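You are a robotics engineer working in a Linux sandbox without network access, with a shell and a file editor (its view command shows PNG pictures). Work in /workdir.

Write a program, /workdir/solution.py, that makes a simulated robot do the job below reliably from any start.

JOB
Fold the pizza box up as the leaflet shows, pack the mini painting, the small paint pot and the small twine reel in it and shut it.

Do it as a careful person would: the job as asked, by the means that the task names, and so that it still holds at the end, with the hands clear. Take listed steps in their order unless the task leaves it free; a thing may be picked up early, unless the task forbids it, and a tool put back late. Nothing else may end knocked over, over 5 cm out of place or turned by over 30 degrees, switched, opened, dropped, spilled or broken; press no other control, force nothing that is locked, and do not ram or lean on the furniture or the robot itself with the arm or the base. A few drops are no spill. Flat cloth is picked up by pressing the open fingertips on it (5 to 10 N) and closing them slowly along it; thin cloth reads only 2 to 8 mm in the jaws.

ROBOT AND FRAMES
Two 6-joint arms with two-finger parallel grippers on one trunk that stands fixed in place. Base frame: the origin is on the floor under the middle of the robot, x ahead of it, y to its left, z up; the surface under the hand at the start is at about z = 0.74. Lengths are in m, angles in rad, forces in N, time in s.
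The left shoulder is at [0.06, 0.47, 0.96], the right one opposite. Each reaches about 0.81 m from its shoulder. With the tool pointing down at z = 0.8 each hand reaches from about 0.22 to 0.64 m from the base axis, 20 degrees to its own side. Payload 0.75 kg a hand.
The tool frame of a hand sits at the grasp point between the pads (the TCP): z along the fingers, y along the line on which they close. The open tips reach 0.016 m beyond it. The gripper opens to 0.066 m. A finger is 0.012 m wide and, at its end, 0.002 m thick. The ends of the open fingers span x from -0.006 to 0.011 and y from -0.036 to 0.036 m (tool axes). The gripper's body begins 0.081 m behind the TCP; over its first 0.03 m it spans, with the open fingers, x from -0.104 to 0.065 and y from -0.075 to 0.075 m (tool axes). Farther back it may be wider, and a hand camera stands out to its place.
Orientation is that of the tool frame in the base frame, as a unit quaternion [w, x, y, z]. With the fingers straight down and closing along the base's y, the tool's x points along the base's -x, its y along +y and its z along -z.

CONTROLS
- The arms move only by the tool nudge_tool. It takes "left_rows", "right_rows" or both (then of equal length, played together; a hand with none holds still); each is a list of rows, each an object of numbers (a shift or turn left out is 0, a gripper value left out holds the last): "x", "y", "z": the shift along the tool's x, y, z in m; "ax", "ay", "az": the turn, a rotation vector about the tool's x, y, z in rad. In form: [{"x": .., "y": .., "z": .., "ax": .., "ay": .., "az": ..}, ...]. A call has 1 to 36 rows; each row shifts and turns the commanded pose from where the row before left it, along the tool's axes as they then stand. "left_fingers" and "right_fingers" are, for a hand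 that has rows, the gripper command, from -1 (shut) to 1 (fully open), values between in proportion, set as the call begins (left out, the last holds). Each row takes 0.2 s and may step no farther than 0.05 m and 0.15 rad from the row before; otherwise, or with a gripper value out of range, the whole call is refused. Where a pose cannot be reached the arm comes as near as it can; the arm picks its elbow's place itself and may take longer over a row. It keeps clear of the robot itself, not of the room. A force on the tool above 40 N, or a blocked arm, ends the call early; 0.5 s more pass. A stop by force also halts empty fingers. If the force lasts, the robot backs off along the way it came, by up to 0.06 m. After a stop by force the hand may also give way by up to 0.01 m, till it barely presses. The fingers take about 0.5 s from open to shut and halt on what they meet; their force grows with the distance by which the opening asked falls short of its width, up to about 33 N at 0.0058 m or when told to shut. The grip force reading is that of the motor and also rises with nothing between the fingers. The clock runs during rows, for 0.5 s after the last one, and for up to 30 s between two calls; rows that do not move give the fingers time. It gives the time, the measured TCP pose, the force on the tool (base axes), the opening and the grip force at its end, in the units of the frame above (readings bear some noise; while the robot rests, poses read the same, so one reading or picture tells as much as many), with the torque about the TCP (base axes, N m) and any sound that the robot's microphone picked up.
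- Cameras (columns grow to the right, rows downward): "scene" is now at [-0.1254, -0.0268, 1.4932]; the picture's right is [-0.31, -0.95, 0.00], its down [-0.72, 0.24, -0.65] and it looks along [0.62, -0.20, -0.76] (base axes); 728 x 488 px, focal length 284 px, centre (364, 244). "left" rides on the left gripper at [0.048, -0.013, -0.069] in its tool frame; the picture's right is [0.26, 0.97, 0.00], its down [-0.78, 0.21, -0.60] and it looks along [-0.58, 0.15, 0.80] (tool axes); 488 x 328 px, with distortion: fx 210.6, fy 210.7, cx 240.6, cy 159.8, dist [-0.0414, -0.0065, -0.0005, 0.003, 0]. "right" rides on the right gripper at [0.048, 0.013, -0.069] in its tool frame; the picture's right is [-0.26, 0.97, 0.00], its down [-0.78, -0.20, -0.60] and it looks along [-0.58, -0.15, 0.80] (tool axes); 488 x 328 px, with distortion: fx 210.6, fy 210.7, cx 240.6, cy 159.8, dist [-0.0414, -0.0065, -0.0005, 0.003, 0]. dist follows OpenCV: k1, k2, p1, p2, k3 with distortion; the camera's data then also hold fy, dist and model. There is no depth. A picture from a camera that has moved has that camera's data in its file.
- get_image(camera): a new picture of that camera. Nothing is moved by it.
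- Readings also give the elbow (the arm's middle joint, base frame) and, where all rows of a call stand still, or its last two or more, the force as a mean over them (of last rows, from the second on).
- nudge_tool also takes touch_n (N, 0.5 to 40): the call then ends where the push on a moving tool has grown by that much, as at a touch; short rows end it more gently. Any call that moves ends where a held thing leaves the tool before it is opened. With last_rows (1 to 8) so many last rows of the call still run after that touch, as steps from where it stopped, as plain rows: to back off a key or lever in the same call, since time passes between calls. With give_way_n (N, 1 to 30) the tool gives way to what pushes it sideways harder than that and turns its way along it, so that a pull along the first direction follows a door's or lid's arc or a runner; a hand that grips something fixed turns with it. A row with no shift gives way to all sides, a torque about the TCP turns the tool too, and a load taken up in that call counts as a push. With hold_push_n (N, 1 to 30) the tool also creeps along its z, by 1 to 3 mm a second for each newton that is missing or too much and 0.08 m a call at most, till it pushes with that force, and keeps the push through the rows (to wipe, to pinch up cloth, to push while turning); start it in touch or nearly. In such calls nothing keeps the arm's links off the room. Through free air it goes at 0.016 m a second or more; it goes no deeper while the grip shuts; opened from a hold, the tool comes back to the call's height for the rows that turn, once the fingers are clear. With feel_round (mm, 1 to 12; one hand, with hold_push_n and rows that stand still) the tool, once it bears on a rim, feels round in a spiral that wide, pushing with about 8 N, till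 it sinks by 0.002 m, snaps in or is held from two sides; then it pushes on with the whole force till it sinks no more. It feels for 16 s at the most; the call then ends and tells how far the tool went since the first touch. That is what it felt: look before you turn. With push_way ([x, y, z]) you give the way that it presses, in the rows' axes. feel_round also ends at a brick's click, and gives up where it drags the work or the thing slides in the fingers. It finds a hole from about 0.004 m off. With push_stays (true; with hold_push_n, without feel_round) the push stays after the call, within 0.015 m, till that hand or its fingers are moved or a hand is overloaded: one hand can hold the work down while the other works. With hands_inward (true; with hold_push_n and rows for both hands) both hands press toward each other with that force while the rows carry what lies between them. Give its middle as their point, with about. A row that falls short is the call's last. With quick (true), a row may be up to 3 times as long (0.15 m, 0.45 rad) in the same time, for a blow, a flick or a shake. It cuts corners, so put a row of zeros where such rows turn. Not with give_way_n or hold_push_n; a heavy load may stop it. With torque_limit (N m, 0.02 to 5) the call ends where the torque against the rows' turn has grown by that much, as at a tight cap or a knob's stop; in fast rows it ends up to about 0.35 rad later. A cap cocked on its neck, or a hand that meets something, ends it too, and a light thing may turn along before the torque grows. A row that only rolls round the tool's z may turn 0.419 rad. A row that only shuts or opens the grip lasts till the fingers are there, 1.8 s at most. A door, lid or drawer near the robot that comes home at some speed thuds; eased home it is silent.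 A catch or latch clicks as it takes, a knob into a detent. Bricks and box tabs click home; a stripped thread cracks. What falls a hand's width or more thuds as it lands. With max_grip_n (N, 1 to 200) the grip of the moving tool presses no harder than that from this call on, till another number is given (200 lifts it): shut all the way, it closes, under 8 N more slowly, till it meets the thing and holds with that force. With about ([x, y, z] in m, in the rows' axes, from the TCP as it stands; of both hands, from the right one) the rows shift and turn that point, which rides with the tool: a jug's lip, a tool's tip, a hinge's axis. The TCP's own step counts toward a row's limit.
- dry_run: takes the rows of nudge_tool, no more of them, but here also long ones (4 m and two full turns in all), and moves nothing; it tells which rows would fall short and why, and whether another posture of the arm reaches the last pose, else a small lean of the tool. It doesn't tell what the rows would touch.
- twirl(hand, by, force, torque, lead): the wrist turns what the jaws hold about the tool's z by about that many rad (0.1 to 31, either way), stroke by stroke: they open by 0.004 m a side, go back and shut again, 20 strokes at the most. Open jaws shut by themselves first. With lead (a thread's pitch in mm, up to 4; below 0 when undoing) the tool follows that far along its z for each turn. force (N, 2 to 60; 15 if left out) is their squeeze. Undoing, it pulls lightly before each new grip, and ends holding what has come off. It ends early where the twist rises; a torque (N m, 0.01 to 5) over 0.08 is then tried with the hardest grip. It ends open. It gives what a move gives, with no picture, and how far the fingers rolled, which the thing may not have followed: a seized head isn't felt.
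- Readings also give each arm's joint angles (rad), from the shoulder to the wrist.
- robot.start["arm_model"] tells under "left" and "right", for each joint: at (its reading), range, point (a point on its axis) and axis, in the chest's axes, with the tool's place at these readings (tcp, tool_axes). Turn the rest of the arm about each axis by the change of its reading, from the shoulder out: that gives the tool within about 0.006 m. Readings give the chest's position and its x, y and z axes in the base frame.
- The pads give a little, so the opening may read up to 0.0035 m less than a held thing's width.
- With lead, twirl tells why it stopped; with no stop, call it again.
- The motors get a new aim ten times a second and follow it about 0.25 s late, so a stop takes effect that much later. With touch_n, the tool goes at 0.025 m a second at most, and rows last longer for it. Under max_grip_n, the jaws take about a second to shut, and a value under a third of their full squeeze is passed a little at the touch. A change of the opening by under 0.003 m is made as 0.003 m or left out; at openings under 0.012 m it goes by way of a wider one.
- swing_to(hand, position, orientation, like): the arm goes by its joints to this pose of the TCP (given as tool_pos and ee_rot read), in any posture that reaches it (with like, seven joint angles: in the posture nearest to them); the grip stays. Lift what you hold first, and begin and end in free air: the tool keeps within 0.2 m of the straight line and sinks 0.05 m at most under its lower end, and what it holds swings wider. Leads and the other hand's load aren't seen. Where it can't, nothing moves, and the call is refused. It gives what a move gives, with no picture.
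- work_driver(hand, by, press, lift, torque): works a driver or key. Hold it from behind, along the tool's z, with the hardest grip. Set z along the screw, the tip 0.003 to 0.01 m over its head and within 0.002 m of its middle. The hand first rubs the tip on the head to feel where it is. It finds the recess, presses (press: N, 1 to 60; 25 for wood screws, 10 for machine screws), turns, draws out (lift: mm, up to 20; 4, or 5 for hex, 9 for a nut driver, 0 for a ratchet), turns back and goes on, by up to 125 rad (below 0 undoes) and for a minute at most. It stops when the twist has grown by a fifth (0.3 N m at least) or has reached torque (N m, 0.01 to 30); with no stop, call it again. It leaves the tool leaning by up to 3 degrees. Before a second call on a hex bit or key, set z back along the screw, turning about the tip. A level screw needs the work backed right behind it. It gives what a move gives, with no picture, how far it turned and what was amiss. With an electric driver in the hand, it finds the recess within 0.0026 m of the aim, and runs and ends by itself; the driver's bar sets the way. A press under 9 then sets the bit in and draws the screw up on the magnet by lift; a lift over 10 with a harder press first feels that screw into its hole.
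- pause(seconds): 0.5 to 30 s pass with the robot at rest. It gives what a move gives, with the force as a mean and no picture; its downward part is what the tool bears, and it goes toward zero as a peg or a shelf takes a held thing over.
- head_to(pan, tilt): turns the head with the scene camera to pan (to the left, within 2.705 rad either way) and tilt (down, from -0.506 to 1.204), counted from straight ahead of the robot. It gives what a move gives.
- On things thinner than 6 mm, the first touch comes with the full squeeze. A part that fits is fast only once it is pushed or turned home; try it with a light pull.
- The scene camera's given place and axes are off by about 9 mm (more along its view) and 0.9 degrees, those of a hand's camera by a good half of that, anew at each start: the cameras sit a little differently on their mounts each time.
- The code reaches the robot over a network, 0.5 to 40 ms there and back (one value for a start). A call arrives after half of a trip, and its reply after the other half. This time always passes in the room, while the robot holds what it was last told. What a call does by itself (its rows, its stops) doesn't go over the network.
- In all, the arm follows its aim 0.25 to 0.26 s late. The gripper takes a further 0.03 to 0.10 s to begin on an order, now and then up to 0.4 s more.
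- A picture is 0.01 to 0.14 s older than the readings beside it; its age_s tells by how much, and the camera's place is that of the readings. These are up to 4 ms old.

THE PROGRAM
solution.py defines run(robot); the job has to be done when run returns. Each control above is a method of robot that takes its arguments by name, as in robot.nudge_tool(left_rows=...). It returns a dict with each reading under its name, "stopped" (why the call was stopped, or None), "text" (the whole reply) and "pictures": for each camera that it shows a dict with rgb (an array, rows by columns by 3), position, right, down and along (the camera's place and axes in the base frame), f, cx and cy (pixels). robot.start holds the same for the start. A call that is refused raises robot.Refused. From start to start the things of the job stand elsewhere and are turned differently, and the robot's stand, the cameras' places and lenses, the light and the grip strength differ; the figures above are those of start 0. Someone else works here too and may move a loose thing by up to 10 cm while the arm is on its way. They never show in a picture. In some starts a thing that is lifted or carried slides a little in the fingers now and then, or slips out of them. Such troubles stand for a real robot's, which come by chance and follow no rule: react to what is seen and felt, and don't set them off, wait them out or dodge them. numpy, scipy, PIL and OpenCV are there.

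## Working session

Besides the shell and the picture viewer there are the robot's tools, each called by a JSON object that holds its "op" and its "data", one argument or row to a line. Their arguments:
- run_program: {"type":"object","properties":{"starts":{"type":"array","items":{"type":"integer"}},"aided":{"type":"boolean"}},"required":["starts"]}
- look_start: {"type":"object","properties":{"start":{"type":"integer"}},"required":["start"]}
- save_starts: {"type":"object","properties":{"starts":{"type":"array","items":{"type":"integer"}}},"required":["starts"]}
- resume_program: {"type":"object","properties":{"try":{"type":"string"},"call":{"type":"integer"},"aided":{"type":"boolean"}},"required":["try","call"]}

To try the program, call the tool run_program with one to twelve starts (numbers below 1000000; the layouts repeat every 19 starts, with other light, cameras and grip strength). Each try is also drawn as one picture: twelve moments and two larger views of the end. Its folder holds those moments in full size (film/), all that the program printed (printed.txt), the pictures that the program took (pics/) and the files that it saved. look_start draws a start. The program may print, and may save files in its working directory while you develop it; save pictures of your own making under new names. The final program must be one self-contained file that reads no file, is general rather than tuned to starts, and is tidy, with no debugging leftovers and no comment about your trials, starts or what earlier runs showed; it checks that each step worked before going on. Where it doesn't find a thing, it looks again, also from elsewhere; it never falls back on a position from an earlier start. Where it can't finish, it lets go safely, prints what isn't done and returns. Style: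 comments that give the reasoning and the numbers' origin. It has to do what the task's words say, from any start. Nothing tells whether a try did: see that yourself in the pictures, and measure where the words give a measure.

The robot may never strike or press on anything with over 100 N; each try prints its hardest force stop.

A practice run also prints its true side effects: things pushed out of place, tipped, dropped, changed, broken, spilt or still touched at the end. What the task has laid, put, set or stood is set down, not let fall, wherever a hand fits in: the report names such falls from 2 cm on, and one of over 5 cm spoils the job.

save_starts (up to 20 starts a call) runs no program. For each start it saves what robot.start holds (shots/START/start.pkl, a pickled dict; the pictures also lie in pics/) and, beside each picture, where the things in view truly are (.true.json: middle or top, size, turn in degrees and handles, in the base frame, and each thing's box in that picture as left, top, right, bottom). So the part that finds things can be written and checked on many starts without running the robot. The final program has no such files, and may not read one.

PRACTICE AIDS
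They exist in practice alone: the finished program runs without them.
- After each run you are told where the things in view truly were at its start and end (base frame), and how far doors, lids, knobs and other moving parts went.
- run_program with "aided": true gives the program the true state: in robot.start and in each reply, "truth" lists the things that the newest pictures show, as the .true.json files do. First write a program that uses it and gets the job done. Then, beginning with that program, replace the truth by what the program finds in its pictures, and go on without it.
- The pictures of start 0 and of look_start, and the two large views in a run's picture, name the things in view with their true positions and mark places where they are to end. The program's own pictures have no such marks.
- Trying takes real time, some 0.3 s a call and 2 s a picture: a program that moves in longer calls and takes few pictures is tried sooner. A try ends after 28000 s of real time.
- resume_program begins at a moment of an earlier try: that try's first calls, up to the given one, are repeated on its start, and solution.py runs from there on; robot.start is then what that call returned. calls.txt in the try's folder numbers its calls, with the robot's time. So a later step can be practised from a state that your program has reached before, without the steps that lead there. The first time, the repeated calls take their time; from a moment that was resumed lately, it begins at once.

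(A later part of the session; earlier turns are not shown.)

```bash
cd /workdir; ls; wc -l src/*.py; cat src/e_job.py
```

```text
__pycache__
bl.py
bl2.py
core.py
dev.py
ed.py
harness.py
lg.sh
mk.py
mont.py
old
ops.py
ov.py
pics
ra.py
rebuild.py
rig.py
rl.py
runs
shots
solution.py
src
start0
steps.py
strip.py
t1.py
t10.py
t11.py
t12.py
t13.py
t14.py
t15.py
t16.py
t17.py
t18.py
t19.py
t2.py
t20.py
t3.py
t4.py
t5.py
t6.py
t7.py
t8.py
t9.py
tg.py
tk.py
tmp
tr.py
why.py
   245 src/a_base.py
   267 src/b_arm.py
   400 src/c_box.py
    86 src/d_room.py
   403 src/e_job.py
   474 src/f_fold.py
   294 src/g_pack.py
  2169 total


# ---------------------------------------------------------------- working on the box

PARK = {"left": np.array([0.28, 0.50, 1.03]), "right": np.array([0.28, -0.55, 1.03])}  # out of the scene's view
HOVER = 80              # mm from the table to the fingertips, between two moves; the walls are 51 high
EASE_AS_LENGTH = 0.06   # m of room that count as much as 1 rad of a joint's ease
ROOMY, AMPLE = 0.008, 0.022     # room with which the box is left where it is, and beyond which more is no gain
U, V = np.eye(3)[:2]


class Pose:
    """A hand's pose in the box's frame: the tool's `point` lies `at` (mm) and pushes with `force` (N)."""

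    def __init__(self, at, R, point=TIP, force=(0, 0, 0), width=OPEN):
        self.at, self.R, self.point = np.array(at, float), R, point
        self.force, self.width = np.array(force, float), width

    def but(self, at=None, force=(0, 0, 0)):
        return Pose(self.at if at is None else at, self.R, self.point, force, self.width)

    def at_height(self, z):
        return self.but(np.r_[self.at[:2], z])

    def hover(self):
        return self.at_height(max(self.at[2], HOVER))

    def tool(self, place):
        """The tool's (p, R) with the box at a place, or at each of many."""
        turn = rot_z(place[..., 2])
        origin = np.stack([place[..., 0], place[..., 1], np.full(place.shape[:-1], TABLE)], -1)
        return origin + turn @ (self.at * MM - self.R @ self.point), turn @ self.R


def blended(poses, step):
    """The Poses after the first, with more of them in between, so that they lie `step` m apart at most."""
    path = []
    for a, b in zip(poses, poses[1:]):
        steps = between((a.at * MM, a.R), (b.at * MM, b.R), step)
        for k, (_, R) in enumerate(steps, 1):
            at, point, force = (x + (y - x) * k / len(steps)
                                for x, y in ((a.at, b.at), (a.point, b.point), (a.force, b.force)))
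            path.append(Pose(at, R, point, force, b.width))
    return path


def leaning(toward_u, toward_v, closing):
    """A tool that points down while its body leans by so many degrees toward u and v."""
    return tool_axes(-np.r_[np.tan(np.radians([toward_u, toward_v])), 1], np.array(closing, float))


class Bench(Hands):
    """Knows where the box is, moves it where there is room, and brings the hands to it."""

    def __init__(self, robot):
        super().__init__(robot)
        self.left, self.right = self.arms["left"], self.arms["right"]
        self.box = self.room = self.scene_error = None
        self.looked = None      # the arm that looked last, and its posture then
        self.pinned = None      # the arm that holds the box down, and the posture in which it does
        self.doubts = []        # the states that the creases worked on may be in, till they have been seen
        self.carrying = False

    # ---- finding out

    def from_above(self):
        shot = self.shot("scene")
        return shot, shot.given.moved(self.scene_error)

    def find_things(self):
        """Finds the flat blank and what stands round it; turns the head until all of it is seen."""
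        for aside in (None, 0.0, -0.35, 0.35):
            if aside is not None:
                self.note(self.robot.head_to(pan=aside, tilt=0.9))
            above = self.shot("scene")
            self.box, fit = find_box(above, above.given, [Box([0.4, -0.1, 0])], np.arange(-60, 61, 2), 0.35)
            self.room = Room(above, above.given, self.box)
            if fit > 0.45 and self.room.tray is not None and self.room.leaflet is not None:
                return above
        raise Stuck("the blank, the tray and the leaflet were not all found")

    def survey_postures(self, arm, count):
        """Postures, as unlike as can be, from which the arm's camera sees much of the blank."""
        outline = self.box.points(EDGES[0][::4], EDGES[2][::4])
        found = []
        for turn, lean, way, x, y, z in itertools.product(
                np.radians(range(-120, 121, 60)), (0.15, 0.55), np.radians(range(0, 360, 60)),
                (0.31, 0.38), self.box.place[1] + np.array([-0.12, 0.04, 0.2]), (0.84, 0.9)):
            p = np.array([x, y, z])
            R = rot(lean * np.array([np.cos(way), np.sin(way), 0])) @ rot_z(turn) @ DOWN
            q = arm.inverse(p, R)
            # As long as the arm's errors are unknown, it needs 4 cm of room.
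            if arm.ease(q) < 0.1 or abs(q[3]) > 1.0 or self.room.room_at(arm.hull(q, OPEN)).min() < 0.04:
                continue
            camera = arm.given_camera.carried(p, R)
            at = camera.project(outline)
            lowest = np.where(np.abs(at[:, 0] - 240) < 80, 310, 130)    # the fingers fill the lower corners
            seen = (at > 10).all(1) & (at[:, 0] < 478) & (at[:, 1] < lowest)
            found.append((np.sum(seen / np.linalg.norm(outline - camera.t, axis=1)), q))
        found.sort(key=lambda entry: -entry[0])
        good = [q for _, q in found[:max(count * 4, len(found) // 4)]]
        chosen = good[:1]
        while len(chosen) < min(count, len(good)):
            chosen.append(max(good, key=lambda q: min(np.linalg.norm((q - c) * [2, 1, 1, 2, 2, 0.5])
                                                      for c in chosen)))
        return sorted(chosen, key=lambda q: q[5])

    def survey(self):
        """Finds the blank, and measures on it the errors of the cameras and of the joint readings."""
        for arm in self.arms.values():
            self.swing(arm, PARK[arm.name], DOWN)
        for _ in range(3):
            above = self.find_things()
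            camera, _ = fit_camera_to_box(above, above.given, self.box, (6, 3, 2))
            views = self.views_of_blank(self.right) + self.views_of_blank(self.left)
            again = self.shot("scene")
            good, bad = Matches(again, camera, self.box, 2).tally(camera, self.box)
            if bad > 0.5 * good:
                continue        # someone has moved the blank meanwhile
            if min(sum(shot.name == name for shot, _ in views) for name in HANDS) < 3:
                continue
            self.scene_error, self.box, misfit = calibrate(self.arms, above, camera, self.box, views)
            room = Room(*self.from_above(), self.box)
            if misfit < 0.6 and room.tray is not None and room.leaflet is not None:
                self.room = room
                for arm in self.arms.values():
                    arm.correct(arm.usual_offsets)
                return
        raise Stuck("the cameras could not be measured on the blank")

    def views_of_blank(self, arm):
        shots, views = [], []
        for q in self.survey_postures(arm, 7):
            self.travel(arm, q, OPEN)
            shots.append(self.shot(arm.name))
        self.park(arm)
        arm.mount = fit_mount(arm, shots)
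        for shot in shots:
            fits = [fit_camera_to_box(shot, arm.camera(shot.joints).moved(np.r_[0, 0, 0, 0, 0, turn]), self.box,
                                      (30, 16, 8, 4, 2)) for turn in (0, -0.07, 0.07)]
            camera, agreeing = max(fits, key=lambda fit: fit[1])
            if agreeing > 60:
                views.append((shot, camera))
        return views

    def look(self, arm=None, guesses=()):
        """Measures the box anew, and with an arm's camera that arm's errors in its present posture."""
        self.doubts = list(guesses) or self.doubts
        for _ in range(3):
            above, camera = self.from_above()
            box, play, share = track(self.box, above, camera, self.doubts, arm, arm and self.shot(arm.name))
            if share > 0.6:
                self.box, self.doubts = box, []
                if arm:
                    arm.correct(arm.usual_offsets + play)
                self.looked = (arm, arm.goal) if arm else None
                return
            for each in self.arms.values():     # look again with nothing in the way
                self.park(each)
            arm = None
        raise Stuck("the box is not as it should look")

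    # ---- moving the hands

    def play(self, arm, postures, width=None, **options):
        """Card that springs out of the jaws ends a call, and the other hand's push: both are taken up again."""
        self.looked = None
        for _ in range(4):
            try:
                return super().play(arm, postures, width, **options)
            except Slipped as slip:
                if self.carrying:
                    raise
                postures = slip.args[0]
                if self.pinned and self.pinned[0] is not arm:
                    super().play(*self.pinned)
        raise Stopped("the card keeps springing out of the jaws")

    def other(self, arm):
        return self.left if arm is self.right else self.right

    def clearance(self, arm, postures):
        """The least room that the hand has in each of the postures."""
        hull = arm.hull(np.array(postures), OPEN)
        room = np.minimum(self.room.room_at(hull), hull[..., 2] - TABLE)
        other, card = self.other(arm), self.box.cloud()
        for points, radius, below in ((other.hull(other.goal, OPEN), 0.035, False),
                                      (card[card[:, 2] > TABLE + 0.01], 0.02, True)):
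            apart = hull[:, :, None] - points
            if below:       # the hand is not to pass under any card either
                gap = np.maximum(np.linalg.norm(apart[..., :2], axis=-1) - radius, apart[..., 2])
            else:
                gap = np.linalg.norm(apart, axis=-1) - radius
            room = np.minimum(room, gap.min(-1, initial=1.0))
        return room.min(-1)

    def travel(self, arm, q, width=None):
        """By the joints to a posture in free air, on a way lifted as far as is needed."""
        if arm.lost:
            with contextlib.suppress(self.robot.Refused):       # close to something: then at the next stop
                self.swing(arm, *arm.forward(arm.joints))
        needed = min(0.015, *self.clearance(arm, [arm.goal, q])) - 0.002
        ways = []
        for lift in (0.0, 0.03, 0.06, 0.1, 0.15):
            stops = [arm.goal, q]
            for end in stops[:2] if lift else ():
                p, R = arm.forward(end)
                raised = arm.inverse(p + lift * (UP + 0.3 * unit(PARK[arm.name] - p)), R)
                stops.insert(-1, raised if arm.ease(raised) > -0.1 and abs(raised - end).max() < 1.5 else end)
            path = []
            for a, b in zip(stops, stops[1:]):
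                n = int(max(1, np.ceil(np.abs((b - a) / [1, 1, 1, 1.6, 1.6, 2]).max() / 0.06)))
                path += [a + (b - a) * i / n for i in range(1, n + 1)]
            ways.append((self.clearance(arm, path).min(), path))
            if ways[-1][0] >= needed:
                break
        self.play(arm, max(ways, key=lambda way: way[0])[1] + [q], width)

    def park(self, arm):
        q = arm.inverse(PARK[arm.name], DOWN)
        if np.abs(q - arm.goal).max() > 0.1:
            self.travel(arm, q)

    def follow(self, arm, poses, width=None, step=0.012, **options):
        """Straight moves through Poses."""
        self.move(arm, [pose.tool(self.box.place) for pose in poses], width, step, **options)

    def push(self, arm, poses, width=None, most=32, **options):
        """A row for each of the Poses, with its force. Returns the postures."""
        postures, q = [], arm.goal
        for pose in poses:
            p, R = pose.tool(self.box.place)
            postures.append(arm.pressing(p + R @ pose.point, R, pose.point, self.box.R @ pose.force, q, most))
            q = postures[-1][0]
        self.play(arm, postures, width, **options)
        return postures

    def insist(self, arm, poses):
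        """Pushes through the Poses, and leans on harder by what the soft joints then fall short of the last."""
        q, strain = self.push(arm, poses + poses[-1:])[-1]
        for _ in range(3):
            short = (poses[-1].at - self.where(arm, poses[-1].point)) @ unit(poses[-1].force)
            if short < 1.5 or arm.force > 27:
                break
            strain = strain + 0.8 * (q - arm.joints - arm.offsets)
            self.play(arm, [(q, strain)] * 2)
        return q, strain

    def where(self, arm, point=TIP):
        """Where a point of the tool truly is, in the box's frame (mm)."""
        p, R = arm.pose()
        return (p + R @ point - self.box.origin) @ self.box.R / MM

    def hold_down(self, arm, pose, force):
        """Pins the card to the table with the shut fingertips."""
        self.follow(arm, [pose.at_height(9)], 0.0, max_grip_n=200)
        self.push(arm, [pose.but(force=-UP * f) for f in (2, 5, 9)])
        pose = self.landed(arm, pose, pose.at[2] + 1.5)
        self.pinned = arm, self.push(arm, [pose.but(force=-UP * f) for f in (0.7 * force, force)], most=29)

    def clamp(self, arm, pose, force):
        """Takes a side wall, which may lean outward, between the pads and stands it upright."""
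        name = "far side" if pose.at[0] > 0 else "near side"
        astride = pose.but(pose.at + np.sign(pose.at[0]) * U * 35 * cosd(self.box[name]))
        self.follow(arm, [astride.hover(), astride], pose.width)
        self.follow(arm, [pose, pose], 0.0, max_grip_n=force)

    def landed(self, arm, pose, highest):
        """The pose moved to where its point has come down, which from now on counts as where it was sent.

        Against a fingertip that sticks the arm is stiff, some 8 N a mm: pushes have to start from there."""
        at = self.where(arm, pose.point)
        pose = pose.but(np.r_[at[:2], min(at[2], highest)])
        arm.goal = arm.reach(*pose.tool(self.box.place))
        return pose

    def withdraw(self, arm, width=None, height=HOVER + 15):
        """Lifts the hand out, whatever it may brush against."""
        if self.pinned and self.pinned[0] is arm:
            self.pinned = None
        for _ in range(3):
            p, R = arm.forward(arm.goal)
            rise = max(0.01, TABLE + height * MM - p[2])
            with contextlib.suppress(Stopped):
                return self.move(arm, [(p + UP * 0.003, R), (p + UP * rise, R)], width, max_grip_n=200)
            width = OPEN        # it may have caught hold of something

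    # ---- placing the box

    def room_for(self, work, places):
        """The least room (m) that the work [(arm, Poses)] has with the box at each of the places."""
        least = np.full(len(places), 1.0)
        for arm, poses in work:
            q = None
            for pose in poses:
                before, q = q, arm.inverse(*pose.tool(places))
                if before is not None:      # the tool cannot roll through its stop
                    q[:, 5] = before[:, 5] + wrap(q[:, 5] - before[:, 5])
                hull, commanded = arm.hull(q, pose.width), arm.hull(q - arm.offsets, pose.width)
                room = np.minimum(self.room.room_at(hull), self.room.from_plate(commanded))
                room = np.where(hull[..., 2] < TABLE + 0.004, np.minimum(room, self.room.on_table(hull)), room)
                least = np.minimum(least, np.minimum(room.min(-1), arm.ease(q) * EASE_AS_LENGTH))
        return least

    def room_for_box(self, places, drift=np.zeros(3)):
        points = (self.box.points(EDGES[0][::9], EDGES[2][::9]) - self.box.origin) @ self.box.R + drift
        origins = np.c_[places[:, :2], [TABLE] * len(places)]
        points = points @ np.swapaxes(rot_z(places[:, 2]), -1, -2) + origins[:, None]
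        return np.minimum(self.room.room_at(points).min(-1), self.room.on_table(places) - 0.08)

    def handles(self):
        """An arm, and poses in which it can move the box: clamping a side wall, else pressing on the bottom."""
        # The right arm would have to reach over a lid that stands upright.
        arm, v = (self.left, 25) if self.box["back"] + self.box["lid"] > 70 else (self.right, 0)
        clamps = [Pose((s * 91.6, v, 28), leaning(0, -arm.sign * lean, closing), width=0.045)
                  for s, name in ((1, "far side"), (-1, "near side")) if self.box[name] > 65
                  for lean in (10, 25) for closing in (U, -U)]
        return arm, clamps or [Pose((u, 0, 3), leaning(0, lean, closing), force=-15 * UP, width=0.0)
                               for u in (-40, 0, 50) for lean in (0, -20) for closing in (V, U)]

    def better_place(self, works, drift, least):
        """An arm, its handle and a place to bring the box to, where a work has more than `least` room."""
        here, (arm, handles) = self.box.place, self.handles()
        turns = here[2:] if handles[0].force.any() else np.radians(np.arange(-28, 29, 4))  # pressing only slides it
        places = np.array(list(itertools.product(np.arange(0.28, 0.53, 0.008), np.arange(-0.28, 0.03, 0.012), turns)))
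        room = np.minimum(self.room_for_box(places, drift) + ROOMY, AMPLE)
        places, room = places[room > least], room[room > least]
        room = np.minimum(room, np.max([self.room_for(work, places) for work in works], axis=0))
        way = np.linalg.norm((places - here) * [1, 1, 0.2], axis=1)
        for k in np.argsort(0.04 * way - room)[:200]:
            path = np.linspace(here, places[k], 9)
            passing = self.room_for_box(path)
            if room[k] > least and passing.min() > min(passing[0], 0.003) - 0.002:
                grips = [self.room_for([(arm, [handle, handle.hover()])], path).min() for handle in handles]
                if max(grips) > 0:
                    return arm, handles[np.argmax(np.minimum(grips, 0.015))], places[k]
        return None

    def shift(self, arm, handle, place):
        pressing = handle.force.any()
        self.park(self.other(arm))
        self.approach(arm, handle, handle.width)
        places = np.linspace(self.box.place, place, 12)[1:]
        try:
            if pressing:
                # The fingers grip the card better (0.55) than the card grips the table (0.35).
                self.hold_down(arm, handle, -handle.force[2])
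                force = handle.force - 0.35 * handle.force[2] * unit(np.r_[place[:2] - self.box.place[:2], 0])
                postures = [arm.pressing(p + R @ TIP, R, TIP, force, arm.goal) for p, R in map(handle.tool, places)]
                self.play(arm, postures + postures[-1:])
            else:
                self.clamp(arm, handle, 20)
                self.move(arm, list(map(handle.tool, places)), step=0.02)
                self.grip(arm, 0.04, max_grip_n=200)
            self.box = Box(place, self.box.angles)
        except Stopped:
            self.box = Box((self.box.place + place) / 2, self.box.angles)
        self.withdraw(arm, None if pressing else 0.04)
        self.look()

    def approach(self, arm, pose, width):
        """Brings the hand over a pose and looks from there, unless it has just done that."""
        q = arm.reach(*pose.hover().tool(self.box.place))
        if not (self.looked and self.looked[0] is arm and np.abs(q - self.looked[1]).max() < 0.2):
            self.travel(arm, q, width)
            self.look(arm)
        self.travel(arm, arm.reach(*pose.hover().tool(self.box.place)), width)

    def rooms(self, works, drift):
        here = self.box.place[None]
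        return np.minimum([self.room_for(work, here)[0] for work in works], self.room_for_box(here, drift)[0] + ROOMY)

    def make_room(self, works, drift=np.zeros(3)):
        """Moves the box if none of the works [(arm, Poses)] has room enough. Tells whether it did.

        drift is how the work may push the box along."""
        room = self.rooms(works, drift).max()
        move = room < ROOMY and self.better_place(works, drift, room + 0.004)
        if not move or (np.abs(move[2] - self.box.place) < (0.007, 0.007, 0.04)).all():     # it is set down no better
            return False
        self.shift(*move)
        return True

    def prepare(self, works, drift=np.zeros(3)):
        """Makes room for one of the works and brings its hands over their first poses. Returns its number."""
        for attempt in range(7):
            if attempt < 4 and self.make_room(works, drift):
                continue
            room = self.rooms(works, drift)
            if room.max() < -0.012:
                raise Stuck("there is no room to work in")
            chosen = int(np.argmax(np.minimum(room, AMPLE)))
            first = {}
            for arm, poses in works[chosen]:
                first.setdefault(arm, poses[0])
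            for arm in self.arms.values():
                if arm not in first:
                    self.park(arm)
            for arm, pose in first.items():
                self.approach(arm, pose, pose.width)
            if self.rooms(works, drift)[chosen] > min(room[chosen], ROOMY) - 0.004:     # else it has been moved
                return chosen
        raise Stuck("the box does not stay where it is put")
```

```bash
cd /workdir; cat src/f_fold.py
```

```text
# ---------------------------------------------------------------- folding

# The creases spring back: bent to an angle they come to rest at about 0.55 of it, less 5 degrees.
# So each has to be bent nearly double to stay upright.

FLAT = 4        # degrees below which a panel's edge is as good as on the table


class Pinch:
    """Folds a panel up with one hand: one fingertip pins the card inside the crease, the other takes the edge.

    The hand tilts about the inner fingertip. Lengths are in mm, angles in degrees."""

    # Where to take each panel: a point of its crease, the way to its edge, and its width.
    PANELS = {"far side": ((91.6, 0, 3), U, 48), "near side": ((-91.6, 0, 3), -U, 48),
              "far wing": ((87, -250, 3), U, 40), "near wing": ((-87, -250, 3), -U, 40),
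              "flap": ((0, -327.4, 3), -V, 40.2)}

    def __init__(self, bench, name, side):
        self.bench, self.arm, self.side = bench, bench.right, side
        self.crease, self.out, self.length = self.PANELS[name]
        self.anchor = self.inside(18)
        self.tilt, self.eased = 0.0, 0.0

    def inside(self, by):
        return self.crease - self.out * (by + 2)        # the fingertip is 2 mm thick

    def pose(self, tilt, width, force=(0, 0, 0), anchor=None):
        R = tool_axes(self.out * sind(tilt) - UP * cosd(tilt), -self.side * (self.out * cosd(tilt) + UP * sind(tilt)))
        at = self.anchor if anchor is None else anchor
        return Pose(at, R, finger(self.side, (width + 4) * MM), force, width * MM)

    def extremes(self):
        near, far = self.inside(13), self.inside(self.length + 2)
        return [self.pose(0, 66, anchor=near), self.pose(-4, 66, anchor=near), self.pose(25, 50, anchor=near),
                self.pose(50, 50, anchor=near), self.pose(50, 15, anchor=near), self.pose(36, 20, anchor=far)]

    @property
    def width(self):
        return self.arm.width / MM

    def land(self, inside, tilt, width, force):
        self.anchor, self.tilt, self.eased = self.inside(inside), tilt, 0.0
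        pose = self.pose(tilt, width)
        self.bench.follow(self.arm, [pose.at_height(70), pose.at_height(9)], pose.width, max_grip_n=200)
        self.bench.push(self.arm, [pose.but(force=-UP * f) for f in np.linspace(3, 0.7 * force, 3)], most=26)
        self.settle()

    def settle(self):
        """Takes the spot that the inner fingertip has come to as its own."""
        self.anchor = self.bench.landed(self.arm, self.pose(self.tilt, self.width), 4).at

    def step(self, tilt, width, opening, grip, down, inward=0.0, rate=5.0, rows=1, most=31):
        """Tilts on, `rate` degrees a row, while the inner fingertip stays pressed on its spot.

        width is what the jaws are expected to come to, opening what they are told."""
        # A call ends at a force reading of 40 N, so press less while it is over 31.
        excess = self.arm.force - 31
        self.eased = max(0.0, self.eased + (excess if excess > 0 else excess / 2))
        force = -UP * max(8, down - self.eased) - self.out * inward
        rows = max(rows, int(abs(tilt - self.tilt) / rate) + 1)
        widths = np.linspace(self.width if abs(width - self.width) <= 5 else width, width, rows + 1)[1:]
        poses = [self.pose(t, w, force) for t, w in zip(np.linspace(self.tilt, tilt, rows + 1)[1:], widths)]
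        self.tilt = tilt
        self.bench.push(self.arm, poses, None if opening is None else opening * MM, most, max_grip_n=grip)

    def catch(self, angle, inside, down):
        """Lands astride the panel and closes lightly on its edge."""
        reach = self.length * cosd(angle)
        inside = min(inside, 63 - reach)
        width, tilt = inside + reach, -1.0
        self.land(inside, -3.6 if angle < FLAT else tilt, min(66, width + 4.5), down)
        if angle < FLAT:
            # Both fingertips bear now, one on the card and one on the table: ease the outer one
            # off the table, or it would stick there.
            inner, outer = (self.bench.where(self.arm, finger(s * self.side, self.arm.width)) for s in (1, -1))
            tilt = np.degrees((outer[2] - inner[2]) / self.width) + 0.45
            self.step(tilt, self.width, None, 200, down, rows=2)
        self.step(tilt, width, width - 8, 9, down, 2, rows=3)
        self.settle()

    def loosen(self, angle, inside, grip):
        """From flat the edge comes along only by friction on the pad's very tip.

        That takes a squeeze of some 20 N, which the inner finger holds only if it presses with all it may."""
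        self.catch(angle, inside, 26)
        self.step(self.tilt + 0.3, self.width, None, 9, 33, 3, rows=2, most=42)
        self.step(self.tilt, self.width - 1, self.width - 8, grip, 33, 0.3 * grip, rows=2, most=42)
        for tilt, down in ((5, 33), (11, 33), (17, 30), (23, 27)):
            self.step(tilt, self.width - 0.4, None, grip, down, 0.3 * grip, rate=2.0, most=42)

    def lift(self, angle):
        """With the edge some way up the pad a light squeeze will do; more would push the card through."""
        self.catch(angle, 18, 24)
        inside = np.clip(self.width - self.length * cosd(angle), 0, 20)
        for tilt in (16, 32, 48):
            drop = min(inside * sind(tilt) + self.length * sind(angle), self.length)
            width = inside * cosd(tilt) + np.sqrt(self.length ** 2 - drop ** 2) - 2
            self.step(tilt, width, width - 8, 9, 24, 3, rate=2.5)

    def close_on(self, angle, most_tilt, upto):
        """With the panel's edge well up the outer pad, closing the jaws bends it on."""
        inside = min(self.length + 2, 60 - self.length * cosd(angle))
        self.land(inside, 0, 66, 17)
        last = None
        angles = np.arange(angle + 8, upto + 0.1)
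        for a in angles:
            tilt = np.clip(a - (78 if angle < 60 else 88), 0, most_tilt)
            # The opening at which the pad touches the edge, or its tip the panel's face.
            width = ((self.length * cosd(a) + inside) * cosd(tilt) + (self.length * sind(a) - 1.5) * sind(tilt)
                     + 1.5 * sind(a - tilt))
            if a - tilt > 85:
                width = max(width, (inside * sind(a) + 1.5 * (1 + cosd(a))) / sind(a - tilt))
            if last is None or tilt - last[0] >= 16 or last[1] - width >= 8 or a == angles[-1]:
                last = (tilt, width)
                self.step(tilt, max(width, self.width - 9), max(0, width - 1), 12, 17, 2)

    def fold(self, angle, upto):
        self.close_on(angle, 50, upto)

    def flatten(self, angle, tilt):
        """With the inner finger beyond the panel's reach, the outer one lays it down; the less tilt, the flatter."""
        self.close_on(angle, 36, 150)
        for t in np.linspace(36, tilt, int((36 - tilt) / 11) + 2):
            self.step(t, 20, 20, 200, 24, 3)

    def leave(self):
        """Lets the panel spring back slowly, so that it does not fling the box, and lifts the hand."""
        tilt, width = self.tilt, self.width
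        n = int((66 - width) / 8) + 1
        for k in range(n + 1):
            now = width + (66 - width) * k / n
            with contextlib.suppress(Stopped):
                self.step(tilt * (1 - k / n), now, now if k else None, 12, 12)
        self.bench.withdraw(self.arm, OPEN)


def toward(angle):
    """The direction in the box's (v, z) plane at an angle from v."""
    return np.array([0, cosd(angle), sind(angle)])


def on_roll(front, rolled, out):
    """The point `out` mm from the roll on the inner wall's outside, the roll's two creases sharing `rolled`."""
    return (np.array([0, 96.4, 1.5]) + 48.2 * toward(front) + 6 * toward(front + rolled / 2)
            + out * toward(front + rolled) + 1.5 * toward(front + rolled - 90))


def on_lid(back, lid, out, off=0.0):
    """The point `out` mm from the lid's crease and `off` mm from the card's middle toward its outside."""
    return (np.array([0, -96.5, 1.5]) + 48 * toward(180 - back) + out * toward(180 - back - lid)
            + off * toward(270 - back - lid))


def pitched(axis):
    """A tool that closes in the box's (v, z) plane, its body lying toward(axis) from its tips."""
    return tool_axes(-toward(axis), toward(axis - 90))


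SINGLE_WALL, DOUBLE_WALL = 0.0055, 0.013    # the jaws read 8 mm on the rolled front wall: the bounds of that


class Folder(Bench):
    """The leaflet's steps. Each is tried, looked at, and tried again where it fell short."""

    def fold_up(self, name, least, upto=141):
        """Steps 2 and 6: a side wall, wing or flap, till it rests at `least` degrees or more."""
        pinches = [Pinch(self, name, side) for side in (1, -1)]
        flattest = 24 if name.endswith("side") else 32
        holds = itertools.cycle(((18, 19), (18, 16), (12, 21), (18, 23), (12, 14)))
        for _ in range(24):
            if self.box[name] >= least:
                return
            pinch = pinches[self.prepare([[(self.right, p.extremes())] for p in pinches], -0.015 * pinches[0].out)]
            angle = self.box[name]
            with contextlib.suppress(Stopped):
                if angle < FLAT:
                    pinch.loosen(angle, *next(holds))
                elif angle < 21:
                    pinch.lift(angle)
                elif angle < 62:
                    pinch.fold(angle, upto)
                else:
                    pinch.flatten(angle, flattest)
            pinch.leave()
            ears = [name.split()[0] + end + " ear" for end in (" front", " back") if name.endswith("side")]
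            # A side wall that is laid right down presses its ears against the bottom and bends them outward.
            self.look(self.right, [{name: a, **dict.fromkeys(ears, b)} for a in range(0, 118, 3)
                                   for b in ((0, -10, -20) if a > 65 and ears else (0,))])
            if angle >= 62:
                flattest = max(5, flattest - 10)
            elif angle >= 21:
                upto = min(141, upto + 8)
        raise Stuck("the %s does not stay up" % name)

    def fold_ear(self, side, end):
        """Step 3: one finger sweeps the ear round, then the jaws squeeze it against the side wall.

        The left hand pins the front of the blank, or the box would just turn."""
        name, arm = "%s %s ear" % (side, end), self.right
        s, e = 1 if side == "far" else -1, 1 if end == "front" else -1
        lean = 20 * (e > 0)     # the front ears are at the end of the arm's reach

        def pose(inward, beyond, z, width, out=0, yaw=0.0, force=0):
            """The outer fingertip, counted from the ear's crease; it pushes square to the ear."""
            at = (s * (91.7 - inward), e * (92.9 + beyond + (46 - z) * 0.7 * np.tan(np.radians(lean))), z)
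            closing = rot_z(np.radians(s * e * yaw * (lean + 4))) @ U * e
            return Pose(at, leaning(s * out, -e * lean, closing), finger(s * e, width * MM),
                        force * unit([-s * beyond, -e * inward, 0]), width * MM)

        # Pushed near its top, the ear tips the side wall over and digs its lower corner into the card.
        # So the finger leans outward and turns with the ear, to touch it with its tip alone.
        behind = [pose(-50, 10, 14, 66), pose(-36, 30, 13, 66, 4, 0.5), pose(-14, 45, 12, 66, 10, 1)]
        sweep = [pose(-14, 45, 12, 40, 10, 1, 1), pose(10, 48, 12, 40, 10, 1, 4), pose(26, 38, 14, 40, 10, 0.7, 5),
                 pose(30, 22, 18, 40, 5, 0.2, 6), pose(24, 4, 20, 40, force=6)]
        # Nearly shut, the jaws come out past the ear's face, so that the inner finger gets behind it.
        round_it = [([pose(16, 4, 20, 26)], 0.017),
                    ([pose(14, 4, 20, 12), pose(12, 20, 20, 12), pose(0, 21, 20, 12)], 0.017),
                    ([pose(-32, 21, 20, 56)], 0.022), ([pose(-32, 0, 20, 56), pose(-28, -30, 20, 56)], 0.01)]
        pins = [Pose((0, 185, 3), leaning(-10, lean, (-0.35, 1, 0)), width=0.0) for lean in (28, 38)]
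        extremes = [behind[0], behind[2], sweep[2], round_it[2][0][0], round_it[3][0][1]]
        for _ in range(5):
            pin = pins[self.prepare([[(self.left, [pin]), (arm, extremes)] for pin in pins])]
            with contextlib.suppress(Stopped):
                self.hold_down(self.left, pin, 21)
                self.follow(arm, behind, OPEN, 0.01)
                self.push(arm, blended(sweep, 0.007) + sweep[-1:], 0.04)
                for poses, step in round_it:
                    self.follow(arm, poses, poses[0].width, step)
                self.grip(arm, 0.014 * (end == "front"), max_grip_n=10)
                self.grip(arm, 0.056, max_grip_n=200)
                self.follow(arm, [pose(-30, 22, 20, 56)])
            self.withdraw(arm, 0.056)
            self.withdraw(self.left)
            self.look(arm, [{name: a} for a in range(-45, 130, 4)])
            if self.box[name] > 72:
                return
        raise Stuck("the %s does not stay in" % name)

    def look_at_front(self):
        self.look(self.left, [{"front": front, "top": rolled * 0.55, "inner": rolled * 0.45}
                              for front in range(0, 96, 6) for rolled in (0, 10, 20, 32, 46, 62, 80, 100, 125, 175)
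                              if rolled <= 2 * front + 10])

    def pin_floor(self):
        return Pose((0, -65, 3), leaning(0, -30, U), width=0.0)

    def raise_front(self):
        """Step 4. The right hand tips the box up by a side wall, so that a finger of the left gets under the front."""
        right, left = self.right, self.left

        def finger_at(u, points):
            return [Pose((u, v, z), leaning(-10, 30, V), finger(1, OPEN)) for _, v, z in points]

        under = [(0, 215, 10), (0, 204, 3), (0, 191, 3), on_roll(10, 15, 40)]
        lift = [on_roll(front, 24, 40) for front in (30, 50, 70, 80)]
        away = lift[2:0:-1] + [(0, 170, 70), (0, 185, 80), (0, 185, 110)]
        clamps = [Pose((s * 91.6, -25, 28), leaning(0, -25, closing), width=0.045)
                  for s in (-1, 1) for closing in (U, -U)]
        extremes = [under[0], under[2], lift[-1]]
        for _ in range(6):
            if self.box["front"] > 28:
                return
            # Close to the wall that is held, the finger does not tip the box over.
            clamp = clamps[self.prepare([[(right, [clamp]), (left, finger_at(0.7 * clamp.at[0], extremes))]
                                         for clamp in clamps])]
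            u = 0.7 * clamp.at[0]
            with contextlib.suppress(Stopped):
                self.clamp(right, clamp, 26)
                self.follow(right, [clamp.but(clamp.at + 22 * UP)] * 2, step=0.008)
                self.follow(left, finger_at(u, under), OPEN, 0.007)
                self.follow(right, [clamp] * 2, step=0.008)
                self.follow(left, finger_at(u, lift), step=0.008)
                self.follow(left, finger_at(u, away))
            self.withdraw(left)
            self.withdraw(right, 0.04)
            self.look_at_front()
        raise Stuck("the front wall does not come up")

    def roll_front(self):
        """Step 5: one finger leads the inner wall over and down, and the jaws close it on the front wall."""
        arm = self.left

        def leading(front, rolled, out, lean, width, off=0):
            return Pose(on_roll(front, rolled, out) + off * toward(front + rolled - 90), leaning(-5, lean, V),
                        finger(-1, width * MM), width=width * MM)

        def closing(v, z, lean, width, down):
            return Pose((0, v, z), leaning(-5, lean, V), finger(1, max(width, 9) * MM), (0, 0, -down), width * MM)

        # The roll presses the ears down and so draws the side walls upright, but only while the front
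        # wall does not bear on them: the outer finger lets that lean back by 5 degrees at first.
        # The inner finger stays on the inner wall's face till that is 60 degrees down, or its edge would
        # jam on the pad; then it takes the edge itself, for the tabs drag on the bottom.
        over = [closing(*step) for step in ((104, 43, 19, 50, 3), (104, 38, 16, 45, 5), (103.5, 36, 10, 41, 7),
                                            (103, 33, 5, 36, 8), (101.5, 27, 0, 32, 8), (100, 19, 0, 28, 8),
                                            (99.5, 12, 0, 28, 7))]
        for _ in range(7):
            if self.heard.count("click") >= 2:
                self.box = self.box.bent({"front": 90, "top": 81, "inner": 98, "far side": 89, "near side": 89,
                                          "far front ear": 90, "near front ear": 90})
                return
            front, rolled = self.box["front"], min(self.box["top"] + self.box["inner"], 115)
            if rolled < 45:
                start = leading(front, rolled + 5, 42, 40, 56, off=15)
                up = [leading(max(a, front), max(b, rolled), 42, lean, 56) for a, b, lean in
                      ((55, 22, 40), (72, 28, 35), (86, 35, 30), (86, 60, 22))]
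            else:       # once it has been bent, the inner wall no longer drags the front wall up
                start = leading(front, rolled, 36, np.clip(195 - front - rolled, 15, 48), 60, off=15)
                up = [leading(a, rolled, 36, np.clip(195 - a - rolled, 15, 48), 48) for a in np.linspace(front, 83, 4)]
            # The finger comes in aslant, to get past the panel's edge to its underside.
            extremes = [start.but(start.at + (0, 22, 30)), start, over[0], over[4], closing(99, 5, 0, 9, 0)]
            self.prepare([[(self.right, [self.pin_floor()]), (arm, extremes)]])
            with contextlib.suppress(Stopped):
                self.hold_down(self.right, self.pin_floor(), 20)
                self.follow(arm, [start], start.width)
                self.follow(arm, up, up[0].width, 0.008)
                for each in over[0 if rolled < 70 else 2:]:
                    self.push(arm, [each] * 2, each.width, max_grip_n=200)
                for gap in (27, 23, 23):
                    for each in (closing(99, 4.5, 0, gap, 8), closing(99, 5, 0, 19, 0), closing(99, 6, 0, 0, -1)):
                        self.push(arm, [each] * (2 if each.width else 4), each.width)
                    if not DOUBLE_WALL < arm.width < 0.024:
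                        break
                if SINGLE_WALL < arm.width < DOUBLE_WALL:
                    self.click_home()
            self.let_go_of_front()
            if self.heard.count("click") < 2:
                self.look_at_front()
        raise Stuck("the inner wall does not click home")

    def click_home(self):
        """The tabs go into their slots when the pads, squeezing the double wall, are pushed down along it."""
        arm = self.left
        for u, grip in ((0, 20), (0, 17), (0, 24), (25, 24), (-25, 24), (0, 30)):
            astride = Pose((u, 93.5, 24), leaning(-5, 0, V), width=0.016)
            self.follow(arm, [astride, astride], astride.width, 0.006)
            self.grip(arm, 0.0, max_grip_n=grip)
            self.grip(arm, 0.0)
            for force, rows in ((16, 3), (30, 3), (8, 2)):
                self.push(arm, [astride.but(astride.at - 12 * UP, -UP * force)] * rows, most=36)
            if self.heard.count("click") >= 2:
                return

    def let_go_of_front(self):
        if self.left.width < DOUBLE_WALL:
            self.withdraw(self.left, 0.03)
        else:       # the inner wall will spring back: make room for it
            with contextlib.suppress(Stopped):
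                self.follow(self.left, [Pose((0, 76, max(20, self.where(self.left)[2])), leaning(-5, 0, V))], OPEN)
            self.withdraw(self.left, OPEN, 125)     # unrolled, the wall stands 105 mm high
        self.withdraw(self.right)

    def look_at_lid(self, flaps):
        self.look(None, [{"back": back, "lid": lid, "flap": flap}
                         for back in range(0, 93, 6) for lid in range(0, min(back + 13, 97), 6)
                         for flap in ([88] if back + lid > 165 else flaps)])

    def raise_back(self):
        """Step 7, while the left hand pins the bottom: the right lifts the lid by its flap, then forks it over."""
        arm = self.right
        pin = Pose((0, 10, 3), leaning(0, 35, V), width=0.0)

        def by_flap(back, out=20):
            flap = 180 - back - self.box["flap"]
            return Pose(on_lid(back, 0, 183 + min(4, 0.15 * back)) + out * toward(flap),
                        pitched(flap + min(12, 0.3 * back)), width=0.04)

        def fork(back, lid, out, off, axis):
            return Pose(on_lid(back, lid, out, off), pitched(axis), finger(-1, OPEN))

        up_and_down = [by_flap(a) for a in np.r_[np.linspace(5, 58, 11), np.linspace(53, 18, 7)]]
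        over = [fork(*step) for step in ((35, 3, 165, 2, 145), (55, 7, 162, 2, 135), (70, 10, 160, 2, 120),
                                         (85, 15, 160, 2, 100), (90, 33, 160, 2, 82))]
        back_again = [fork(*step) for step in ((85, 15, 160, 2, 100), (60, 12, 160, 2, 122), (38, 10, 165, 5, 138),
                                               (38, 10, 225, 5, 138))]
        for _ in range(6):
            back, lid = self.box["back"], self.box["lid"]
            if back + lid > 35:
                return
            if back + lid < 9:
                self.prepare([[(self.left, [pin]), (arm, [by_flap(0, 70), by_flap(0), by_flap(58)])]])
                with contextlib.suppress(Stopped):
                    self.hold_down(self.left, pin, 15)
                    self.follow(arm, [by_flap(0, 70), by_flap(0)], 0.04)
                    self.grip(arm, 0.0, max_grip_n=20)
                    self.follow(arm, up_and_down, step=0.02)
                    self.grip(arm, 0.04, max_grip_n=200)
                    self.follow(arm, [by_flap(18, 75)], step=0.02)
            else:
                under = [fork(back, lid, *step) for step in
                         ((215, -90, 110), (225, -20, 125), (205, 15, 135), (168, 12, 140))]
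                self.prepare([[(self.left, [pin]), (arm, under[:2] + over[::2])]])
                with contextlib.suppress(Stopped):
                    self.hold_down(self.left, pin, 15)
                    self.follow(arm, under, OPEN, 0.02)
                    self.follow(arm, over + back_again)
            self.withdraw(arm, max(0.04, arm.width))
            self.withdraw(self.left)
            self.look_at_lid([self.box["flap"]])
        raise Stuck("the back wall does not stay up")

    def shut_lid(self):
        """Step 8. The right hand lays the lid down with one finger while its other backs the box.

        The left first stops the box from sliding forward, then wipes the flap in behind the front wall.
        The lid has no catch: it holds because the flap springs against the inner wall."""
        right, left = self.right, self.left

        def lean(back, lid, out, off, axis, force=0):
            return Pose(on_lid(back, lid, out, off), pitched(axis), finger(1, 0.06),
                        force * toward(90 - back - lid), 0.06)

        def press(force, *lids):
            return [lean(90, lid, 52, 2, 170 - 0.7 * lid, force) for lid in lids]

        def backing(v, axis):
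            return Pose((0, v, 37), pitched(axis), finger(-1, 0.06), width=0.06)

        def wipe(v, z, tilt, inward=0, down=0):
            """The fingertips' narrow sides; tilted by 11 degrees these stand upright."""
            return Pose((0, v, z), leaning(-3, tilt, -U), np.array([0.008, 0, 0.017]), (0, -inward, -down), 0.04)

        stop = Pose((0, 115, 40), leaning(-5, 55, V), width=0.0)
        # The flap's edge passes the wall's top when the lid is at 77 degrees, and by then has to hang straight down.
        flap_in = [wipe(135, 72, 5), wipe(110, 72, 5, 1), wipe(95, 72, 10, 2), wipe(82, 73, 18, 3)]
        flap_down = [flap_in[-1], wipe(82, 60, 24, 4, 1)]
        on_top = wipe(68, 49, 22)
        for _ in range(6):
            back, lid, flap = (self.box[name] for name in ("back", "lid", "flap"))
            if back > 82 and lid > 84:
                return
            if lid < 25:
                behind = [lean(back, lid, *step) for step in
                          ((235, 70, 150), (215, 45, 150), (130, 30, 155), (105, 15, 160))]
                over = [lean(*step) for step in ((55, 14, 90, 2, 162), (70, 20, 75, 2, 160), (85, 25, 62, 2, 150),
                                                 (90, 35, 55, 2, 142), (90, 48, 52, 2, 136))]
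            else:       # a lid that has sprung open is bent already: the lower finger pushes the back wall up
                behind = [backing(-195, 150).hover(), backing(-195, 150)]
                over = [backing(-140, 150), backing(-105, 150), backing(-99, 140)]
            ready = np.clip(81 - 0.225 * flap, 65, 75)      # the flap's edge then stands 20 mm over the fingertips
            self.prepare([[(left, [stop, stop.but((0, 100, 32))]), (left, [flap_in[1], flap_down[1], on_top.hover()]),
                           (right, [behind[0], behind[-1]] + over[::2] + press(0, 90))]])
            with contextlib.suppress(Stopped):
                self.follow(left, [stop.but((0, 112, 32)), stop.but((0, 100, 32))], 0.0, 0.008)
                self.follow(right, behind, 0.06, 0.02)
                self.follow(right, over)
                self.insist(right, press(4, *np.linspace(57, ready, 4)))
                self.follow(left, [stop.but((0, 150, 50)), stop.but((0, 170, 90))], step=0.02)
                self.box = self.box.bent({"back": 90, "lid": ready})
                self.travel(left, left.reach(*wipe(150, 90, 10).tool(self.box.place)), 0.04)
                self.follow(left, flap_in[:1], step=0.02)
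                self.insist(left, blended(flap_in, 0.006))
                self.push(right, press(9, 72, 75))
                holding_in = self.insist(left, blended(flap_down, 0.005))
                # Fingertips that nothing holds back have slipped over the flap: pressing on would flatten it.
                if self.where(left, on_top.point)[1] > 68:
                    # The flap sticks to the fingertips, but slides down past them while they move sideways.
                    self.push(right, press(14, 79, 81))
                    for width in (0.064, 0.02, 0.064, 0.04):
                        self.play(left, [holding_in] * 2, width)
                    self.insist(right, press(14, 81))
                    self.follow(left, [wipe(110, 66, 20), wipe(120, 100, 15)])
                    self.insist(right, press(9, 86, 90))
                    self.follow(left, [on_top.at_height(100), on_top.at_height(60)])
                    self.push(left, [on_top.but(force=-UP * down) for down in (4, 8, 8)])
            self.withdraw(left)
            self.withdraw(right)
            for arm in (left, right):
                self.park(arm)
            self.look_at_lid((10, 35, 60))
        raise Stuck("the lid does not stay shut")
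```

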